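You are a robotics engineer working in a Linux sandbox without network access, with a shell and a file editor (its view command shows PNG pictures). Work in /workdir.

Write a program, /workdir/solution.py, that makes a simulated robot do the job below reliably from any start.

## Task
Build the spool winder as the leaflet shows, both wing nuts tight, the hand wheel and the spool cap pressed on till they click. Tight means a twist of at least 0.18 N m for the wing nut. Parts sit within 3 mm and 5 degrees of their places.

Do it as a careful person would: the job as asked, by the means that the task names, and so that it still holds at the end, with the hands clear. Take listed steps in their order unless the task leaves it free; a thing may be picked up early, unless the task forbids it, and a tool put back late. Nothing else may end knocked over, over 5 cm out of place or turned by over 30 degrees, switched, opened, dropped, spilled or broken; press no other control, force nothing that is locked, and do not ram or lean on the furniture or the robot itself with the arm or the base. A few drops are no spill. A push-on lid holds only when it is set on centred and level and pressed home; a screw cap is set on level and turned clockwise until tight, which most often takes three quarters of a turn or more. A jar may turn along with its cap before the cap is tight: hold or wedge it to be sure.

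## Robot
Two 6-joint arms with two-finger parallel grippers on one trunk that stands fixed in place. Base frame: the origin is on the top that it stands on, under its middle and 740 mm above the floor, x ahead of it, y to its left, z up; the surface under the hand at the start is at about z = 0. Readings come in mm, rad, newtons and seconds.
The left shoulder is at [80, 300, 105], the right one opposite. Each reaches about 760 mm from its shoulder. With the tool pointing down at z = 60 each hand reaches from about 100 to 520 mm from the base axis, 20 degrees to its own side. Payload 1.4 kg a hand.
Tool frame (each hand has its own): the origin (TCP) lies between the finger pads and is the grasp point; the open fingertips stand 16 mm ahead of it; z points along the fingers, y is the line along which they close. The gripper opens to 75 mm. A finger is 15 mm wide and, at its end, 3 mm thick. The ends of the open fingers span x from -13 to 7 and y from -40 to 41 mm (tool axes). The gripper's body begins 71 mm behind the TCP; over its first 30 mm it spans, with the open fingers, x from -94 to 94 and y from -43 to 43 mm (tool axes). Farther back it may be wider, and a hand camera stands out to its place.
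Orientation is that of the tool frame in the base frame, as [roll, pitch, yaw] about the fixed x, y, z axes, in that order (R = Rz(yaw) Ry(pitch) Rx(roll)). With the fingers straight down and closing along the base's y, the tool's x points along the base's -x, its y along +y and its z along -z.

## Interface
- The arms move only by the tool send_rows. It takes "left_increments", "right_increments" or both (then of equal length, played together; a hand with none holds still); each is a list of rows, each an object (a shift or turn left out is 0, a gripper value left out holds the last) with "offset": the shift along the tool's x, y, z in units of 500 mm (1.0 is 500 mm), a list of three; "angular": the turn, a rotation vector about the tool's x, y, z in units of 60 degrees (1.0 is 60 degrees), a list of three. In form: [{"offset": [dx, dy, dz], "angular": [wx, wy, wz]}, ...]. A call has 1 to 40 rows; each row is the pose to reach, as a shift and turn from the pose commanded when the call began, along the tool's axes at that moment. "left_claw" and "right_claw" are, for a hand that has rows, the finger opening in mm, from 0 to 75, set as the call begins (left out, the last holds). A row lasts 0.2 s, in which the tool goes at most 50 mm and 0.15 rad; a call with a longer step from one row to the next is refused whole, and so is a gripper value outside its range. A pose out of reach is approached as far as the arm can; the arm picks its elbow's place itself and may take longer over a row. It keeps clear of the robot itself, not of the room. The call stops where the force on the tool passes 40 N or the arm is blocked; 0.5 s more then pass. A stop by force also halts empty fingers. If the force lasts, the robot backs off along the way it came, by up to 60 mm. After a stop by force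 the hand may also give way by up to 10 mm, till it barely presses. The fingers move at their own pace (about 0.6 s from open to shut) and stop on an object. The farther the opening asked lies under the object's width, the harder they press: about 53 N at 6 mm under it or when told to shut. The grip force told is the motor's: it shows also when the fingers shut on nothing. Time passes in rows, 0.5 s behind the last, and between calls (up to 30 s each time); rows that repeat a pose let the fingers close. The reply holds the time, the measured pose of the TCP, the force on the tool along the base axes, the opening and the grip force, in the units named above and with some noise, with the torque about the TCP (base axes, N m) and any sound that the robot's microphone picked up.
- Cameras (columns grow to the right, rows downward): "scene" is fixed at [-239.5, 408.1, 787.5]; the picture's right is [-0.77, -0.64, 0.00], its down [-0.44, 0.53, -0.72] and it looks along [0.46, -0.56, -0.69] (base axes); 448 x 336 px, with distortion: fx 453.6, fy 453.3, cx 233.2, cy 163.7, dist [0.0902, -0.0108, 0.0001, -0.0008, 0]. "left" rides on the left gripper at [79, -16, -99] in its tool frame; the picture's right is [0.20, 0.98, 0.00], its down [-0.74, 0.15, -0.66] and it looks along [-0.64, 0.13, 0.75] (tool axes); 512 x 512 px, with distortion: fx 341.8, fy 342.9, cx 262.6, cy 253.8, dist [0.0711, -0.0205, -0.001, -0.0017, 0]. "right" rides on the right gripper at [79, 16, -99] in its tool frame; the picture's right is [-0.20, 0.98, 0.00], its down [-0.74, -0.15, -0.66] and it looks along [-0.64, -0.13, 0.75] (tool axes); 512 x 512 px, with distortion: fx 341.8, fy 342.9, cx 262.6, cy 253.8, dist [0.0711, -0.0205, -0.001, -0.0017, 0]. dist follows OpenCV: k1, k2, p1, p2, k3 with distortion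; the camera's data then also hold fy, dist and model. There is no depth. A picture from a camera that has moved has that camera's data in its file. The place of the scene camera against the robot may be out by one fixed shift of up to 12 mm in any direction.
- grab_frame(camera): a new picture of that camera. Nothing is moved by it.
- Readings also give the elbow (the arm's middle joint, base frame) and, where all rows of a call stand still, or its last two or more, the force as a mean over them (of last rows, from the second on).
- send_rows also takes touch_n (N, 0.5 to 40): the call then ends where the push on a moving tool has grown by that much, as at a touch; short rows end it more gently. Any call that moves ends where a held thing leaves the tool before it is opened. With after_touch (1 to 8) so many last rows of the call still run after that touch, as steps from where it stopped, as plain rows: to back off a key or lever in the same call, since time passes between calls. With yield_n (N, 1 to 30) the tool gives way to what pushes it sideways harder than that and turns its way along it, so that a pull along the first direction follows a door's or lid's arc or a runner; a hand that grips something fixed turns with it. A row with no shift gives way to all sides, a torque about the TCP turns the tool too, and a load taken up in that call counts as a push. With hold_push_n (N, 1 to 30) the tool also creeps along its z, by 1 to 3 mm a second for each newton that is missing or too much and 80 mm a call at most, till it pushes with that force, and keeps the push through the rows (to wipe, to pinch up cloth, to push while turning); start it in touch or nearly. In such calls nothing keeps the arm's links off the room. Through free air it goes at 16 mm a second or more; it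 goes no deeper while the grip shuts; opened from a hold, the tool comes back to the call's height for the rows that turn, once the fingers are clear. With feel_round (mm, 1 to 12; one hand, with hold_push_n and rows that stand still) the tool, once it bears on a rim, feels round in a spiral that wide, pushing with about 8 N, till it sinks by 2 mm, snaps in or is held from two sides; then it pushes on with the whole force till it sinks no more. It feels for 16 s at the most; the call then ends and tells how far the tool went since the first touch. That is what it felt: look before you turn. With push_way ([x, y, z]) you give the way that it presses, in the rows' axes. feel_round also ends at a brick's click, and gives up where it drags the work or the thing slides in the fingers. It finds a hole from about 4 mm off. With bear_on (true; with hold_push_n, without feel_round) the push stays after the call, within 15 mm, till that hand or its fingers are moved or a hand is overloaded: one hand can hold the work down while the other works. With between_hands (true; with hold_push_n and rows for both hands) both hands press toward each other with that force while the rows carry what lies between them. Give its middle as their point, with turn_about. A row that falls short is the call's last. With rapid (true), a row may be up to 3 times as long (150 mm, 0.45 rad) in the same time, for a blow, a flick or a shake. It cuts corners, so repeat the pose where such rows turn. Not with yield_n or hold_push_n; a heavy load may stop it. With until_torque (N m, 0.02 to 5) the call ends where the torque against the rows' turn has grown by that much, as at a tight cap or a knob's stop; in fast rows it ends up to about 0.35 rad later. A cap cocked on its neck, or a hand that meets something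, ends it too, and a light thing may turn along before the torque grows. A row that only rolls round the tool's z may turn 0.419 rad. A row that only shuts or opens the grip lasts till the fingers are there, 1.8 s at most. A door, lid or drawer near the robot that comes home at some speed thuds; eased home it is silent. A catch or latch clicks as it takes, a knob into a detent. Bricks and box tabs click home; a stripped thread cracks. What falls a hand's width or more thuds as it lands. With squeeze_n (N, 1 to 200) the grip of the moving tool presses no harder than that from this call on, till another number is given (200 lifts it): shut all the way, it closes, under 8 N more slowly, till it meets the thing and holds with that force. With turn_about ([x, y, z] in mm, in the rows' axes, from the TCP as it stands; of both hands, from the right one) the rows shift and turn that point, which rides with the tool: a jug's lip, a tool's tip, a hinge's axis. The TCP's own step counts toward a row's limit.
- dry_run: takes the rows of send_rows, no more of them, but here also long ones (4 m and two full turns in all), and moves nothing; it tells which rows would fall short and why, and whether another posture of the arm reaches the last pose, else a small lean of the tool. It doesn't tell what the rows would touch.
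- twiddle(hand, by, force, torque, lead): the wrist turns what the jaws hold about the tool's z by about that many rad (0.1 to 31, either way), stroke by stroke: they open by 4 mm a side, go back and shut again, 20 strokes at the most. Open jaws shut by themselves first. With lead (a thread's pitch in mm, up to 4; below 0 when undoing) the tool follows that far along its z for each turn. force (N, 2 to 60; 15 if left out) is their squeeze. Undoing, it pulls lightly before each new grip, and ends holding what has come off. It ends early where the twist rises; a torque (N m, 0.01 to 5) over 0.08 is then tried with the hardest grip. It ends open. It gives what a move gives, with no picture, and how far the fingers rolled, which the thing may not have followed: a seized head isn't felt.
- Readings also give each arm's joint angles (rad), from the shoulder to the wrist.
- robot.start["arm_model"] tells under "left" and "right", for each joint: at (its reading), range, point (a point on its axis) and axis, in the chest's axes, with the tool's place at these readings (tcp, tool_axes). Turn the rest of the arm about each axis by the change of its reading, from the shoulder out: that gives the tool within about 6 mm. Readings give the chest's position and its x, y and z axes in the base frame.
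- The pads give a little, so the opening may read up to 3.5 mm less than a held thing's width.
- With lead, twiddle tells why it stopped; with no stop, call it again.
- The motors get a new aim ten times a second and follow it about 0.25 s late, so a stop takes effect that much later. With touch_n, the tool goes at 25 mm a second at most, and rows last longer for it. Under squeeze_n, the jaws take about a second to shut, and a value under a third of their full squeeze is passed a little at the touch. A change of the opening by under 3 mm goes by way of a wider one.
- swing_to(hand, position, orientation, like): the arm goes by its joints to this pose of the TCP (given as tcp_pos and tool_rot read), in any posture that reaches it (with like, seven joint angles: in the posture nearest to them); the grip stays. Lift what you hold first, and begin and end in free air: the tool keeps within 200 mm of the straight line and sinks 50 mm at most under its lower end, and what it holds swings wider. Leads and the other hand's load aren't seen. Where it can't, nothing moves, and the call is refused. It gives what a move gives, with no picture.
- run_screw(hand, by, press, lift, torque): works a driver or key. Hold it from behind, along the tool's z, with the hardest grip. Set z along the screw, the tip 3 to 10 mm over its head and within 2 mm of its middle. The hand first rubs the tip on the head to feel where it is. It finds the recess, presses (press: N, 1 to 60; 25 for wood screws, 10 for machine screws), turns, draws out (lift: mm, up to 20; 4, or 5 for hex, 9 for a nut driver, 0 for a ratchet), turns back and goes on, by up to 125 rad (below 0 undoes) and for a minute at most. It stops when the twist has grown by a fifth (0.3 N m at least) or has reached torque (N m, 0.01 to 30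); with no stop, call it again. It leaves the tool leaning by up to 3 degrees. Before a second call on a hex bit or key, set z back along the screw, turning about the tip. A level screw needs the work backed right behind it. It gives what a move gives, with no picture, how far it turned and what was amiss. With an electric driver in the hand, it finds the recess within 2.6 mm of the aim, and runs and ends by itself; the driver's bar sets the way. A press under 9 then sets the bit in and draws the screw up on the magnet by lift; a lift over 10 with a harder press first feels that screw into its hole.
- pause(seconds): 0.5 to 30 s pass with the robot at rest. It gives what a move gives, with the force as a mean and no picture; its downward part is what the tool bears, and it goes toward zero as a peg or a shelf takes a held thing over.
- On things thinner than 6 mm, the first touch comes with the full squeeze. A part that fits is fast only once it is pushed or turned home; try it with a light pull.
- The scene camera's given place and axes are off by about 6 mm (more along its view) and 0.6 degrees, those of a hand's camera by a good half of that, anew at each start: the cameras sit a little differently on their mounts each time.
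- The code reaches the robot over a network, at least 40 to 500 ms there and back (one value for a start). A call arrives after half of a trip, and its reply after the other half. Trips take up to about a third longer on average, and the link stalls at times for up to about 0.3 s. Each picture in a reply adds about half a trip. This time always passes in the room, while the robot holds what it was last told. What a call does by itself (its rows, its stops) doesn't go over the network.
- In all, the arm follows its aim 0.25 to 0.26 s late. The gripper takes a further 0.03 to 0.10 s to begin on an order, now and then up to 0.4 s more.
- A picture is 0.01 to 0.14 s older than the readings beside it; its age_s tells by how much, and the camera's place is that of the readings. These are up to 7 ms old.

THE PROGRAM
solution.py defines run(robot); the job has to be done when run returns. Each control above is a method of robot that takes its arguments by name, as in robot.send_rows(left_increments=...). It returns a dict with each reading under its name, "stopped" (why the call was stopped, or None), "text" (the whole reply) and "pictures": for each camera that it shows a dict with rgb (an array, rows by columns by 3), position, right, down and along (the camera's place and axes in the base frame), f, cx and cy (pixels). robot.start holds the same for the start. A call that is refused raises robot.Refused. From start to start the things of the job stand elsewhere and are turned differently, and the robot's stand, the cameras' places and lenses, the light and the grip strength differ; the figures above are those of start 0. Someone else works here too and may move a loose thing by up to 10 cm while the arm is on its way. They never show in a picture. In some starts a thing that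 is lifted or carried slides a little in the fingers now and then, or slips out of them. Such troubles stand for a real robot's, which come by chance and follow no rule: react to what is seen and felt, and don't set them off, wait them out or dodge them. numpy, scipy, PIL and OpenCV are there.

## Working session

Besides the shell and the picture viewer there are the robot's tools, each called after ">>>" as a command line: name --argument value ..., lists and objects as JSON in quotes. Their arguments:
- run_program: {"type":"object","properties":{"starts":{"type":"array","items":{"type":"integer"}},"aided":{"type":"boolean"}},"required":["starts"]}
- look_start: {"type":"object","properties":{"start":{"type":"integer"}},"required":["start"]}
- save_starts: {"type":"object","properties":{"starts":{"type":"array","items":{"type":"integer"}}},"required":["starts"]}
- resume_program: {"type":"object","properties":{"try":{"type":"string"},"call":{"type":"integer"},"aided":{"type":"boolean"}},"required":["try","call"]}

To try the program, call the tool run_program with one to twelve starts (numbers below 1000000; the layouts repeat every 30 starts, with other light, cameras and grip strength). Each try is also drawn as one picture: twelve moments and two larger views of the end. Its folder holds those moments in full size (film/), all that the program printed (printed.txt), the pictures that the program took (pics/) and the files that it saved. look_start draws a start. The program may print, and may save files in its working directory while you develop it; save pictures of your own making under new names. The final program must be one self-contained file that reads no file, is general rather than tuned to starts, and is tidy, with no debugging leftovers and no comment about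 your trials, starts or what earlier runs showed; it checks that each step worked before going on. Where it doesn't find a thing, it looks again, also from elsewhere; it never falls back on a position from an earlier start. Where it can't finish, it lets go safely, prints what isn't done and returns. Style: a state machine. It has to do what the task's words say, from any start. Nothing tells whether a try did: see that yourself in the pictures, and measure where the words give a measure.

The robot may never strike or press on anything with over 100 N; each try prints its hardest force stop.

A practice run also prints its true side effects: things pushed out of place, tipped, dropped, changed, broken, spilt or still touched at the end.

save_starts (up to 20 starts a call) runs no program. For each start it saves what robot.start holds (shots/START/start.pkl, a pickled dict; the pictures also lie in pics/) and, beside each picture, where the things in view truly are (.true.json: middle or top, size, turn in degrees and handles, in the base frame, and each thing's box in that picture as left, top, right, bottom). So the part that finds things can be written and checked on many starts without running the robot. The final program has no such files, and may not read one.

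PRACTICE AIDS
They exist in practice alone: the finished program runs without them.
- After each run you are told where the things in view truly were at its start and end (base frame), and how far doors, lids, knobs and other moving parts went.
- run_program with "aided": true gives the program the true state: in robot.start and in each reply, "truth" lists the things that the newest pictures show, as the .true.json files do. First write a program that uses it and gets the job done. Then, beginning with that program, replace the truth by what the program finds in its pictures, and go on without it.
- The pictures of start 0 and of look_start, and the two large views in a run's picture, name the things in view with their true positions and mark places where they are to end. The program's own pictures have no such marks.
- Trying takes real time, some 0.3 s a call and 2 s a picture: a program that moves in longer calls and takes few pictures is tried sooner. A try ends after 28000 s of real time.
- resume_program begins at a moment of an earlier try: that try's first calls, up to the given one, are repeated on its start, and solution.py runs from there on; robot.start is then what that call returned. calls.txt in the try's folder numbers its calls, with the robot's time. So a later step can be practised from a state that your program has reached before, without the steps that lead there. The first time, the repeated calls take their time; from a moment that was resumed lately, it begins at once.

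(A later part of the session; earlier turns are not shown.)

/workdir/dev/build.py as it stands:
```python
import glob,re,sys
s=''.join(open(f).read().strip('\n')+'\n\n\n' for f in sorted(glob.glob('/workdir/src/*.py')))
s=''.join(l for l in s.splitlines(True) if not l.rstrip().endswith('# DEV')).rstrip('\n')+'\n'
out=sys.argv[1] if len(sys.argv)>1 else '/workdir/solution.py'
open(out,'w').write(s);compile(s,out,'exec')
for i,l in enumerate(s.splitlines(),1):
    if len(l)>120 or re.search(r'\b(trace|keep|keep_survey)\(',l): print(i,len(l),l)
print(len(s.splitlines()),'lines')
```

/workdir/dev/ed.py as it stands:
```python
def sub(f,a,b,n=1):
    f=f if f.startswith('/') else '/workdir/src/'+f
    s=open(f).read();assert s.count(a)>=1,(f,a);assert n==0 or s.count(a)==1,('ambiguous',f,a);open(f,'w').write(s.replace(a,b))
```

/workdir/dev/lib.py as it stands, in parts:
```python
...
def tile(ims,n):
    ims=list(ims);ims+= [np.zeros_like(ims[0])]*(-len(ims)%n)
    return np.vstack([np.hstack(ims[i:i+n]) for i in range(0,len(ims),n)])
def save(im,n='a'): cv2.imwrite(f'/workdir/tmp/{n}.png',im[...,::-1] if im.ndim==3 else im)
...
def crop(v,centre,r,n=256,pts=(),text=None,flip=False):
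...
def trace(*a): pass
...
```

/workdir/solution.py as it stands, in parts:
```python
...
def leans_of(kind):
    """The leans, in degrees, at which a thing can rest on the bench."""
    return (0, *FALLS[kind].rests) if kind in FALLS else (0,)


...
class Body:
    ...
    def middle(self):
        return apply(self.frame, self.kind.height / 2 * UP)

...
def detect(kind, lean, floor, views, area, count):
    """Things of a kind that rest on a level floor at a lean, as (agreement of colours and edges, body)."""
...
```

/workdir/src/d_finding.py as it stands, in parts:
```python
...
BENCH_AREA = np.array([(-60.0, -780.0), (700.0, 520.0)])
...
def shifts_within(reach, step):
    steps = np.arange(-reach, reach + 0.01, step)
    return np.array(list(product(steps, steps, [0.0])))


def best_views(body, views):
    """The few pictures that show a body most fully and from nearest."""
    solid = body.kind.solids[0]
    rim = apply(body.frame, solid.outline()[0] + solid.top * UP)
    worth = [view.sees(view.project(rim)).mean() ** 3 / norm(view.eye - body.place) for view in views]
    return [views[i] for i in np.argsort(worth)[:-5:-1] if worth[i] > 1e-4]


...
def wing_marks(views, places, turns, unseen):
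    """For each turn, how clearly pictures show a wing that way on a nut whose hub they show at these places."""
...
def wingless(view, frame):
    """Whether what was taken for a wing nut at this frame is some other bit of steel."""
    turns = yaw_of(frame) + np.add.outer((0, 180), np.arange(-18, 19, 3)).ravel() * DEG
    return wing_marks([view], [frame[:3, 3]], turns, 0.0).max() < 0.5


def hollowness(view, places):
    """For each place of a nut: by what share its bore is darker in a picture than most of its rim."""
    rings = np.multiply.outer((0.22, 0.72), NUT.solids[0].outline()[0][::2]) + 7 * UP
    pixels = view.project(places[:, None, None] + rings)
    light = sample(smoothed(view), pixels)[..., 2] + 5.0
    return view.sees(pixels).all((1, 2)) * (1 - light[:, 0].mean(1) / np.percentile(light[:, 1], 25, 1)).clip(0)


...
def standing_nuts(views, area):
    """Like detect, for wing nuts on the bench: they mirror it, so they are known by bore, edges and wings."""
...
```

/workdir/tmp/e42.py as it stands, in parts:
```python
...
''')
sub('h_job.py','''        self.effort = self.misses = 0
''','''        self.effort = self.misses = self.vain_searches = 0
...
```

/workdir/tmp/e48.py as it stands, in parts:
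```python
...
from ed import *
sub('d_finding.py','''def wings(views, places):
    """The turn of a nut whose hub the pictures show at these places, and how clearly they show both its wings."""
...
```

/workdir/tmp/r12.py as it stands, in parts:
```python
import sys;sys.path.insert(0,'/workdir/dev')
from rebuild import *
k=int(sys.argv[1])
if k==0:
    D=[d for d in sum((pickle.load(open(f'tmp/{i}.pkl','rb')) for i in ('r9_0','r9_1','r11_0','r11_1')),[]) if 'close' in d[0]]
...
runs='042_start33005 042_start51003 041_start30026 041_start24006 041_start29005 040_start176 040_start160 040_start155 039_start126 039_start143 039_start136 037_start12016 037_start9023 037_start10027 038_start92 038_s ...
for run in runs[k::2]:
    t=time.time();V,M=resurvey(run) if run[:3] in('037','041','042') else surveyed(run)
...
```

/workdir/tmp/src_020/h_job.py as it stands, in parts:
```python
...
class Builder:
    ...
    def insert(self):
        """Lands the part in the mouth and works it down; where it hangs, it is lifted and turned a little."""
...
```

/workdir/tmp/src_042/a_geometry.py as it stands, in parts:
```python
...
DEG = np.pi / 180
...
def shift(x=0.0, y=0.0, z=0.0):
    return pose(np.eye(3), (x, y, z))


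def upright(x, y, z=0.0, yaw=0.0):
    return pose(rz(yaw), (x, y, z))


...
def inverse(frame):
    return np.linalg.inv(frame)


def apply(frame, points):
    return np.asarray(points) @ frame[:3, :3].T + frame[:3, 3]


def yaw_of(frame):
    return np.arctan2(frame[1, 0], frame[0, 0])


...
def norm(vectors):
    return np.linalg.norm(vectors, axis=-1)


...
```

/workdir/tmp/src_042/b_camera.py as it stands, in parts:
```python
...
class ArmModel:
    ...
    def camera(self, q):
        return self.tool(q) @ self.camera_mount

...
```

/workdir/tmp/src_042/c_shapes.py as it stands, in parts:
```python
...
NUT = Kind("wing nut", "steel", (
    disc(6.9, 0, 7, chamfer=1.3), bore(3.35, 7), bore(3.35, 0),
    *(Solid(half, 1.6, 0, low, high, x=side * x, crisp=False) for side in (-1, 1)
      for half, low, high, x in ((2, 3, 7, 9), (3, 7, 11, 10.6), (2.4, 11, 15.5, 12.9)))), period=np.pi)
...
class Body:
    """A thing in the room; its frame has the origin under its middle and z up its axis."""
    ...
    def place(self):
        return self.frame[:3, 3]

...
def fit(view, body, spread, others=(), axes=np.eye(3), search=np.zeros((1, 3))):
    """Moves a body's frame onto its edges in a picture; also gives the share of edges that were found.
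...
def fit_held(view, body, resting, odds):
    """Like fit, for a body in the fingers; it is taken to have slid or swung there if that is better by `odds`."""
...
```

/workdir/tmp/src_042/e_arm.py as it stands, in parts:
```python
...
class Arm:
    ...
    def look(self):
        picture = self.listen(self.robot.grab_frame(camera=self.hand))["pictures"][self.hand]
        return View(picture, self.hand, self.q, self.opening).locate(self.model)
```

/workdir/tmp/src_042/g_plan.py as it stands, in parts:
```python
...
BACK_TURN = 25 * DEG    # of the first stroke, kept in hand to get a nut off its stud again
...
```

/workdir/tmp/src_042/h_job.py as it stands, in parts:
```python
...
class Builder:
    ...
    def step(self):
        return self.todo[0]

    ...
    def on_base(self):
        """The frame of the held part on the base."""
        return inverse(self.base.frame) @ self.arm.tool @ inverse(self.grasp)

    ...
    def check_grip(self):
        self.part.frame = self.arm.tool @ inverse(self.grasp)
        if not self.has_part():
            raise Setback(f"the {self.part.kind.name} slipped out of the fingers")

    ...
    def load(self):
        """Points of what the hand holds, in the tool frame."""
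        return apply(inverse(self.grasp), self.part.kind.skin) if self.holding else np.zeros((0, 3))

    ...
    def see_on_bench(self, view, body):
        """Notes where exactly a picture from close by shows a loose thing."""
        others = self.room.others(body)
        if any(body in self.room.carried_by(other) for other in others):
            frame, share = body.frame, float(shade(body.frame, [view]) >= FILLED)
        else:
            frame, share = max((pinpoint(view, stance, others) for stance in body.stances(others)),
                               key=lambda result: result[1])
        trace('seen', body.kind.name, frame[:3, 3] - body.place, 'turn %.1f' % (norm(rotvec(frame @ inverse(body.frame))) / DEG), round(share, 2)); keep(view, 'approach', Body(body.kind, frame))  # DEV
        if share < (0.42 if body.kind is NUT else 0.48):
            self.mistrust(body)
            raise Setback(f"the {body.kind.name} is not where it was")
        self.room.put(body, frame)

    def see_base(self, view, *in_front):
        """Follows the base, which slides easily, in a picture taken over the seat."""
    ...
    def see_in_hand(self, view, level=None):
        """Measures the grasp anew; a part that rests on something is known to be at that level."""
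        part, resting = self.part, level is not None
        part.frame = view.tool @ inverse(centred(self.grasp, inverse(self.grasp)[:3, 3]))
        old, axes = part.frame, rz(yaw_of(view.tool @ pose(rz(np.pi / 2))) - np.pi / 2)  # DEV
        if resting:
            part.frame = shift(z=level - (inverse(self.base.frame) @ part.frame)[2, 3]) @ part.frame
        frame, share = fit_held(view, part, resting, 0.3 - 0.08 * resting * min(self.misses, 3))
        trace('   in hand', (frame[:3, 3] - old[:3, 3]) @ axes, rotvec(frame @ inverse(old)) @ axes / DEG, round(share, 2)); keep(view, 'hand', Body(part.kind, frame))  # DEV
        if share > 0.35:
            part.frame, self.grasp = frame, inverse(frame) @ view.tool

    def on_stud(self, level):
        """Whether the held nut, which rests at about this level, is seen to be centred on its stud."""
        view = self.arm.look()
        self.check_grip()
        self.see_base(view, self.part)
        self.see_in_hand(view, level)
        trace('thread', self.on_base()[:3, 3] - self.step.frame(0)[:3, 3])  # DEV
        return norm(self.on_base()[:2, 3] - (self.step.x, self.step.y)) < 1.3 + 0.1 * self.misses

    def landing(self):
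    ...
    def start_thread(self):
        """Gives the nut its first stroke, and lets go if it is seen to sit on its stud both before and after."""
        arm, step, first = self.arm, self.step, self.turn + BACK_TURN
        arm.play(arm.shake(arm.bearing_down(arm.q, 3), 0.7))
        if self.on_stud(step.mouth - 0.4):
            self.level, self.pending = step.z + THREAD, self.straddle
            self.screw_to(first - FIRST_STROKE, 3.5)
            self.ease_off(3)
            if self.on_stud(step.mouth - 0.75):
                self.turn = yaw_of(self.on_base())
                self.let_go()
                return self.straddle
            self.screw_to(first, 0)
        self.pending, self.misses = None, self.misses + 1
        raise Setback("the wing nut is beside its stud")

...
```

```bash
cd /workdir; cat > tmp/e49.py <<'E'
import sys,re;sys.path.insert(0,'/workdir/dev')
from ed import *
sub('d_finding.py','''    """Whether what was taken for a wing nut at this frame is some other bit of steel."""
    turns = yaw_of(frame) + np.add.outer((0, 180), np.arange(-18, 19, 3)).ravel() * DEG
    return wing_marks([view], [frame[:3, 3]], turns, 0.0).max() < 0.5
''','''    """Whether what was taken for a wing nut lacks the wing that should point away from the camera."""
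    away = yaw_of(frame) + np.pi * (apply(inverse(frame), view.eye)[0] > 0)
    return wing_marks([view], [frame[:3, 3]], away + np.arange(-15, 16, 3) * DEG, 0.0).max() < 0.65
''')
sub('h_job.py','''        if share < (0.42 if body.kind is NUT else 0.48):
''','''        if body.kind is NUT and not self.handled and wingless(view, frame):
            share = 0.0
        if share < (0.42 if body.kind is NUT else 0.48):
''')
sub('h_job.py','''        frame, share = fit_held(view, part, resting, 0.3 - 0.08 * resting * min(self.misses, 3))
''','''        frame, share = fit_held(view, part, resting, 0.3 - 0.08 * resting * min(self.misses, 3 * (part.kind is not NUT)))
''')
sub('h_job.py','''    def on_stud(self, level):
        """Whether the held nut, which rests at about this level, is seen to be centred on its stud."""
        view = self.arm.look()
        self.check_grip()
        self.see_base(view, self.part)
        self.see_in_hand(view, level)
        trace('thread', self.on_base()[:3, 3] - self.step.frame(0)[:3, 3])  # DEV
        return norm(self.on_base()[:2, 3] - (self.step.x, self.step.y)) < 1.3 + 0.1 * self.misses
''','''    def off_stud(self, level):
        """How far the held nut, which rests at about this level, is off its stud: by the old grasp and as now seen."""
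        view = self.arm.look()
        self.check_grip()
        self.see_base(view, self.part)
        before = self.on_base()
        self.see_in_hand(view, level)
        trace('thread', self.on_base()[:3, 3] - self.step.frame(0)[:3, 3])  # DEV
        return [norm(frame[:2, 3] - (self.step.x, self.step.y)) for frame in (before, self.on_base())]
''')
sub('h_job.py','''        arm, step, first = self.arm, self.step, self.turn + BACK_TURN
''','''        arm, step, first, leeway = self.arm, self.step, self.turn + BACK_TURN, 1.4 + 0.2 * self.misses
''')
sub('h_job.py','''        if self.on_stud(step.mouth - 0.4):''','''        if self.off_stud(step.mouth - 0.4)[1] < leeway:''')
sub('h_job.py','''            if self.on_stud(step.mouth - 0.75):''','''            if min(self.off_stud(step.mouth - 0.75)) < leeway + 0.6:''')
sub('h_job.py','''        frame, share = fit_held(view, part, resting, 0.3 - 0.08 * resting * min(self.misses, 3 * (part.kind is not NUT)))
''','''        suspicion = min(self.misses, 3) if resting and part.kind is not NUT else 0
        frame, share = fit_held(view, part, resting, 0.3 - 0.08 * suspicion)
''')
E
python3 tmp/e49.py; cat > tmp/r17.py <<'E'
import sys;sys.path.insert(0,'/workdir/dev')
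from lib import *
D=[d for d in sum((pickle.load(open(f'tmp/{i}.pkl','rb')) for i in ('r9_0','r9_1','r11_0','r11_1')),[]) if 'close' in d[0]]
f=lambda d,y:int(wingless(d[3][0],upright(*d[4][0],y*DEG)))
print(sum(f(d,d[2][9]) for d in D if d[1]),[[f(d,y) for y in range(0,180,15)] for d in D if not d[1]])
E
sed -i "s/^if k==0:/if 0:/; s/^runs='.*'.split()/runs='042_start33005 042_start51003 037_start9023 040_start160 039_start126 041_start25028 040_start153 041_start24006 041_start27013 037_start11024'.split()/" tmp/r12.py
(python3 tmp/r17.py > tmp/o3 2>&1; timeout 70 python3 tmp/r12.py 0 > tmp/o1 2>&1 & timeout 70 python3 tmp/r12.py 1 > tmp/o2 2>&1; wait); cat tmp/o3 tmp/o1 tmp/o2; python3 dev/build.py; python3 dev/lint.py; cat tmp/q9.py | head -30; grep -l "found wing nut" runs/0[34]*/out.txt | xargs grep -h "found wing nut" -H | cut -c1-150
```

```text
0 [[1, 1, 1, 1, 1, 1, 1, 1, 1, 1, 1, 1], [1, 1, 1, 1, 1, 1, 1, 1, 1, 1, 1, 1]]
042_start33005 [(0.8, 0.01, 0.7, -1), (0.78, 0.01, 2.2, 1)] 3
037_start9023 [(0.83, 0.21, 0.9, 12), (0.72, 0.21, 0.2, 10)] 3
039_start126 [(0.86, 0.02, 0.5, -6), (0.63, 0.02, 1.3, 84)] 3
040_start153 [(0.73, 0.0, 0.4, 0), (0.63, 0.0, 0.4, 7)] 3
041_start27013 [(0.88, 0.19, 0.2, 4), (0.53, 0.19, 1.4, -3)] 4
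042_start51003 [(0.7, 0.12, 0.4, -12), (0.57, 0.12, 1.3, 7)] 4
040_start160 [(0.96, 0.1, 1.3, -3), (0.82, 0.1, 1.0, 1)] 3
041_start25028 [(0.86, 0.06, 1.1, -3), (0.78, 0.06, 0.7, 4)] 4
041_start24006 [(0.76, 0.04, 0.7, 6), (0.75, 0.04, 1.9, 9)] 3
037_start11024 [(0.83, 0.21, 0.3, -8), (0.79, 0.21, 0.4, 2)] 3
2399 lines
unused methods [] unread attrs set()
unused globals ['run']
import sys;sys.path.insert(0,'dev')
from harness import *
import lib
lib.trace=print
def builder(f):
    name,n,d=pickle.load(open(glob.glob(f)[0],'rb'))
    b=Builder.__new__(Builder);b.arms=[Arm.__new__(Arm) for _ in 'lr'];restore(b,d);return b
if __name__=='__main__':
  for run,cp,n0,n1 in (('027_start13','*recover_c173*',173,199),('027_start3','*recover_c314*',314,337)):
    b=builder(f'runs/{run}/cp_{cp}');room=b.room;lost=b.part;room.put(lost,lost.frame)
    K=kept(run);V=[k[0] for k in K if n0<k[4]<=n1];print(len(V),[k[4] for k in K if n0<k[4]<=n1+20])
    t=time.time()
    F=take_stock(V,[lost.kind],room.others(lost)+ROBOT_PARTS,room.whereabouts(lost,b.base),[(0.,area_round(lost,130)),(PLATE,area_round(b.base,0))],leans_of(lost.kind))
    print(time.time()-t,[(f.middle,f.lean) for f in F])
    if F:
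        for flip in (0,1):
            room.put(lost,F[0].turned(np.pi*flip,F[0].middle).frame);P=Planner(room,b.arms,lost)
            t=time.time();print(P.direct(lost.frame,b.ways_to_seat()).cost,P.detour(b.ways_to_seat()).cost,time.time()-t)
runs/033_start44/out.txt: 402   720 found wing nut [165.65   4.15   0.  ] lean 0 moved [-74.35  50.65   0.  ]
runs/033_start56/out.txt: 357   557 found wing nut [ 445.17 -234.89    9.78] lean 123 moved [ 45.17 -34.89   9.78]
runs/033_start56/out.txt: 558  1019 found wing nut [ 365.67 -195.03    0.  ] lean 0 moved [-81.35  39.65  -9.78]
runs/036_start55/out.txt: 640  1349 found wing nut [109.5 -75.    0. ] lean 0 moved [-158.25  111.16    0.  ]
runs/036_start68/out.txt: 414   642 found wing nut [385.85 142.     0.  ] lean 0 moved [21.15 42.15 -0.  ]
runs/040_start157/out.txt: 493   812 found wing nut [202.28   2.73   0.  ] lean 0 moved [-18.85 -37.85  -0.  ]
runs/040_start158/out.txt: 515   935 found wing nut [388.77 142.56   0.  ] lean 0 moved [5.65 9.65 0.  ]
runs/040_start164/out.txt: 618  1188 found wing nut [ 121.03 -131.84    0.  ] lean 0 moved [-58.85  12.15  -0.  ]
runs/040_start165/out.txt: 656  1219 found wing nut [424.37  28.78   0.  ] lean 0 moved [ 65.65 124.65 -38.93]
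```

```bash
cd /workdir; cat > tmp/r19.py <<'E'
import sys;sys.path.insert(0,'/workdir/dev')
from lib import *
C=[('033_start44',402,(165.6,4.1)),('033_start56',357,(445,-235)),('033_start56',558,(365.7,-195)),('036_start55',640,(109.5,-75)),('036_start68',414,(385.8,142)),('040_start157',493,(202,2.7)),('040_start158',515,(388.8,142.6)),('040_start164',618,(121,-131.8)),('040_start165',656,(424.4,28.8))]
for run,n1,p in C[int(sys.argv[1])::2]:
    V=[]
    for f in sorted(glob.glob(f'/workdir/runs/{run}/k/*.pkl')):
        v,tag,step,B,n,*tr=pickle.load(open(f,'rb'))
        if tag=='search' and n1-28<n<=n1: v.rgb=cv2.imdecode(v.rgb,-1);v.clear=cv2.imdecode(v.clear,-1);V.append(v)
    area=np.array([np.array(p)-60.,np.array(p)+60.])
    print(run,len(V),[(lean,[round(float(s),2) for s,b in detect(NUT,lean,0.,V,area,3) if norm(b.middle[:2]-p)<15]) for lean in leans_of(NUT)],flush=True)
E
(timeout 45 python3 tmp/r19.py 0 > tmp/o1 2>&1 & timeout 45 python3 tmp/r19.py 1 > tmp/o2 2>&1; wait); cat tmp/o1 tmp/o2; python3 dev/build.py; python3 dev/lint.py; diff tmp/sol_042.py solution.py
```

```text
033_start44 4 [(0, [0.65]), (90, [0.27]), (123, [0.34])]
033_start56 4 [(0, [0.65, 0.03]), (90, [0.27, 0.27]), (123, [0.41])]
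036_start68 4 [(0, [0.59, 0.01]), (90, [0.34, 0.33]), (123, [0.39])]
040_start158 4 [(0, [0.55, 0.0]), (90, [0.37, 0.37]), (123, [0.39, 0.27])]
040_start165 4 [(0, [0.7]), (90, [0.32]), (123, [0.32])]
033_start56 4 [(0, [0.77]), (90, [0.32]), (123, [0.55])]
036_start55 7 [(0, [0.07]), (90, [0.35]), (123, [0.39])]
040_start157 4 [(0, [0.81, 0.81]), (90, [0.26]), (123, [0.34])]
040_start164 4 [(0, [0.29, 0.08]), (90, [0.37]), (123, [0.54])]
2399 lines
unused methods [] unread attrs set()
unused globals ['run']
823a824,825
> # Two points on the tip of a nut's wing, and five in the air round it.
> WING_PROBES = np.array([(12.5, 0, 12), (13, 0, 15), (19, 0, 19), (19, 0, 12), (12, 0, 21), (15, 5, 17), (15, -5, 17)])
831a834,838
> @lru_cache(maxsize=40)
> def backdrop(view):
>     return cv2.medianBlur(view.rgb, 51)
> 
> 
859a867,880
> def standing_out(rgb, ground):
>     """How much colours differ from their ground as bare steel does, by being cooler, lighter or darker."""
>     red, green, blue = np.moveaxis(np.log((rgb + 5.0) / (ground + 5.0)), -1, 0)
>     plain = ramp(np.abs(2 * green - red - blue), 0.35, 0.2) * ramp(np.abs(blue - red - 0.18), 0.5, 0.35)
>     return plain * ramp(np.hypot(2 * np.maximum(blue - red, 0), green), 0.1, 0.35)
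> 
> 
> def showing(view, colour, pixels):
>     """How much a picture shows a colour at pixel places; "shiny" is whatever stands out from the bench."""
>     if colour == "shiny":
>         return standing_out(sample(smoothed(view), pixels), sample(backdrop(view), pixels))
>     return likeness(colour, tints(view, pixels))
> 
> 
876c897
<                 evidence[window][seen] += weight * (2 * likeness(colour, tints(view, pixels[seen])) - 1)
---
>                 evidence[window][seen] += weight * (2 * showing(view, colour, pixels[seen]) - 1)
996a1018,1046
> def wing_marks(views, places, turns, unseen):
>     """For each turn, how clearly pictures show a wing that way on a nut whose hub they show at these places."""
>     marks, weights = np.zeros((2, len(turns)))
>     for view, place in zip(views, places):
>         points = np.vstack([place + WING_PROBES @ rz(turn).T for turn in turns])
>         pixels = view.project(points).reshape(len(turns), -1, 2)
>         on_hub = Body(replace(NUT, solids=NUT.solids[:1]), shift(*place)).hides(2 * points - view.eye, view.eye, 2)
>         seen, rgb = view.sees(pixels) & ~on_hub.reshape(len(turns), -1), np.log(sample(smoothed(view), pixels) + 5.0)
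>         red, green, blue = np.moveaxis(rgb[:, :2, None] - rgb[:, None, 2:], -1, 0)
>         weight = seen[:, :2].all(1) * seen[:, 2:].mean(1) * (250 / norm(view.eye - place)) ** 2
>         marks += weight * np.percentile(ramp(np.hypot(green, 2 * (blue - red)).max(1), 0.04, 0.2), 25, 1)
>         weights += weight
>     return (marks + 0.05 * unseen) / (weights + 0.05)
> 
> 
> def wingless(view, frame):
>     """Whether what was taken for a wing nut lacks the wing that should point away from the camera."""
>     away = yaw_of(frame) + np.pi * (apply(inverse(frame), view.eye)[0] > 0)
>     return wing_marks([view], [frame[:3, 3]], away + np.arange(-15, 16, 3) * DEG, 0.0).max() < 0.65
> 
> 
> def hollowness(view, places):
>     """For each place of a nut: by what share its bore is darker in a picture than most of its rim."""
>     rings = np.multiply.outer((0.22, 0.72), NUT.solids[0].outline()[0][::2]) + 7 * UP
>     pixels = view.project(places[:, None, None] + rings)
>     light = sample(smoothed(view), pixels)[..., 2] + 5.0
>     return view.sees(pixels).all((1, 2)) * (1 - light[:, 0].mean(1) / np.percentile(light[:, 1], 25, 1)).clip(0)
> 
> 
1027a1078,1093
> def standing_nuts(views, area):
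>     """Like detect, for wing nuts on the bench: they mirror it, so they are known by bore, edges and wings."""
>     for peak in footprint_peaks(NUT.solids[0], "shiny", 0.0, views, area, 48):
>         near, places = best_views(Body(NUT, peak), views), peak[:3, 3] + shifts_within(10, 1)
>         hollow = sum(hollowness(view, places) / len(near) for view in near)
>         if np.max(hollow) > 0.1:
>             nut = Body(NUT, shift(*places[hollow.argmax()]))
>             fits = [fit(view, nut, (3, 3, 0, 0, 0, 0), search=shifts_within(2, 0.5)) for view in near]
>             places, share = np.array([frame[:3, 3] for frame, _ in fits]), np.mean([share for _, share in fits])
>             turns = np.arange(0, 360, 6) * DEG
>             wings = wing_marks(near, places, turns, 0.7).reshape(2, -1).min(0)
>             nut.frame = pose(rz(turns[wings.argmax()]), np.median(places, 0))
>             agreement = ramp(share - 0.1 * np.median(norm(places - nut.place)), 0.35, 0.65) * ramp(len(near), -1, 3)
>             yield (wings.max() - np.median(wings)) * agreement * ramp(hollow.max(), 0.05, 0.3), nut
> 
> 
1030a1097,1099
>     if kind is NUT and not lean and not floor:
>         yield from standing_nuts(views, area)
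>         return
1844a1914,1915
>         if body.kind is NUT and not self.handled and wingless(view, frame):
>             share = 0.0
1883c1954,1955
<         frame, share = fit_held(view, part, resting, 0.3 - 0.08 * resting * min(self.misses, 3))
---
>         suspicion = min(self.misses, 3) if resting and part.kind is not NUT else 0
>         frame, share = fit_held(view, part, resting, 0.3 - 0.08 * suspicion)
1887,1888c1959,1960
<     def on_stud(self, level):
<         """Whether the held nut, which rests at about this level, is seen to be centred on its stud."""
---
>     def off_stud(self, level):
>         """How far the held nut, which rests at about this level, is off its stud: by the old grasp and as now seen."""
1891a1964
>         before = self.on_base()
1893c1966
<         return norm(self.on_base()[:2, 3] - (self.step.x, self.step.y)) < 1.3 + 0.1 * self.misses
---
>         return [norm(frame[:2, 3] - (self.step.x, self.step.y)) for frame in (before, self.on_base())]
2173c2246
<         arm, step, first = self.arm, self.step, self.turn + BACK_TURN
---
>         arm, step, first, leeway = self.arm, self.step, self.turn + BACK_TURN, 1.4 + 0.2 * self.misses
2175c2248
<         if self.on_stud(step.mouth - 0.4):
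---
>         if self.off_stud(step.mouth - 0.4)[1] < leeway:
2179c2252
<             if self.on_stud(step.mouth - 0.75):
---
>             if min(self.off_stud(step.mouth - 0.75)) < leeway + 0.6:
```

```bash
cd /workdir; cat > tmp/r20.py <<'E'
import sys;sys.path.insert(0,'/workdir/dev')
from lib import *
ims=[]
for run,n1,p in [('033_start56',357,(445,-235)),('036_start55',640,(109.5,-75)),('040_start164',618,(121,-131.8))]:
    V=[]
    for f in sorted(glob.glob(f'/workdir/runs/{run}/k/*.pkl')):
        v,tag,step,B,n,*tr=pickle.load(open(f,'rb'))
        if tag=='search' and n1-28<n<=n1: v.rgb=cv2.imdecode(v.rgb,-1);v.clear=cv2.imdecode(v.clear,-1);V.append(v)
    area=np.array([np.array(p)-60.,np.array(p)+60.])
    for s,b in standing_nuts(V,area):
        if norm(b.place[:2]-p)<15:
            near=best_views(b,V);F=[fit(v,b,(3,3,0,0,0,0),search=shifts_within(2,.5)) for v in near]
            w=wing_marks(near,[f[:3,3] for f,_ in F],np.arange(0,360,6)*DEG,.7).reshape(2,-1).min(0)
            print(run,round(s,2),b.place,np.array([x for _,x in F]),np.array([f[:2,3]-b.place[:2] for f,_ in F]).ravel(),w.max().round(2),np.median(w).round(2),np.array([hollowness(v,b.place[None])[0] for v in near]))
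    b=Body(NUT,shift(*p,0));r=[crop(v,b.middle,35*342/norm(v.eye-b.middle),200) for v in best_views(b,V)];ims+=r+[np.zeros((200,200,3),'u1')]*(4-len(r))
save(tile(ims,4))
E
python3 tmp/r20.py
```

```text
033_start56 0.77 [ 447.4  -234.58   -0.  ] [0.72 0.75 0.85] [-0.18 -0.35  0.92 -0.07 -0.19  0.65] 0.99 0.24 [0.59 0.55 0.35]
036_start55 0.07 [118.   -67.38  -0.  ] [0.6] [0.03 0.5 ] 0.28 0.04 [0.35]
040_start164 0.29 [ 120.21 -132.69   -0.  ] [0.87] [ 0.01 -0.01] 0.7 0.13 [0.37]
040_start164 0.08 [ 126.18 -121.62    0.  ] [0.59] [-0.03  0.02] 0.23 0.04 [0.27]
```

View /workdir/tmp/a.png

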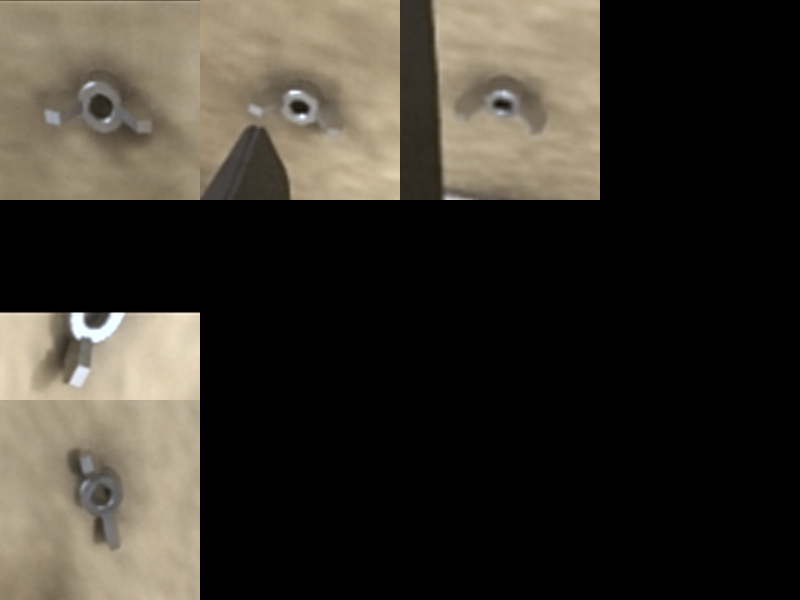

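```bash
cd /workdir; cat > tmp/e50.py <<'E'
import sys,re;sys.path.insert(0,'/workdir/dev')
from ed import *
sub('d_finding.py','''        yield from standing_nuts(views, area)
        return
''','''        yield from standing_nuts(views, area)
        if area is BENCH_AREA:      # by colour alone, other bits of steel on the bench would pass for nuts
            return
''')
E
python3 tmp/e50.py && python3 dev/build.py && python3 dev/lint.py; sed -i "s/^runs='.*'.split()/runs='042_start33005 042_start51003'.split()/" tmp/r12.py; sed -i 's/runs\[k::2\]/runs/' tmp/r12.py
(timeout 45 python3 tmp/r12.py 0 > tmp/o1 2>&1 & timeout 45 python3 tmp/r19.py 1 > tmp/o2 2>&1; wait); cat tmp/o1 tmp/o2; python3 -c "import solution; print(solution.run)"; grep -n -i -E "DEV|trace\(|open\(|pickle|on_stud" solution.py; cp solution.py tmp/sol_043.py; cp -r src tmp/src_043; pgrep -af python
```

```text
2400 lines
unused methods [] unread attrs set()
unused globals ['run']
042_start33005 [(0.8, 0.01, 0.7, -1), (0.78, 0.01, 2.2, 1)] 2
042_start51003 [(0.7, 0.12, 0.4, -12), (0.57, 0.12, 1.3, 7)] 3
033_start56 4 [(0, [0.77, 0.49]), (90, [0.32]), (123, [0.55])]
036_start55 7 [(0, [0.07, 0.45]), (90, [0.35]), (123, [0.39])]
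040_start157 4 [(0, [0.81, 0.81, 0.57]), (90, [0.26]), (123, [0.34])]
040_start164 4 [(0, [0.29, 0.08, 0.86]), (90, [0.37]), (123, [0.54])]
<function run at 0x7f4186f900e0>
```

```bash
cd /workdir; cmp solution.py tmp/sol_043.py && echo same; wc solution.py; python3 dev/lint.py
```

```text
same
  2400  14829 119255 solution.py
unused methods [] unread attrs set()
unused globals ['run']
```

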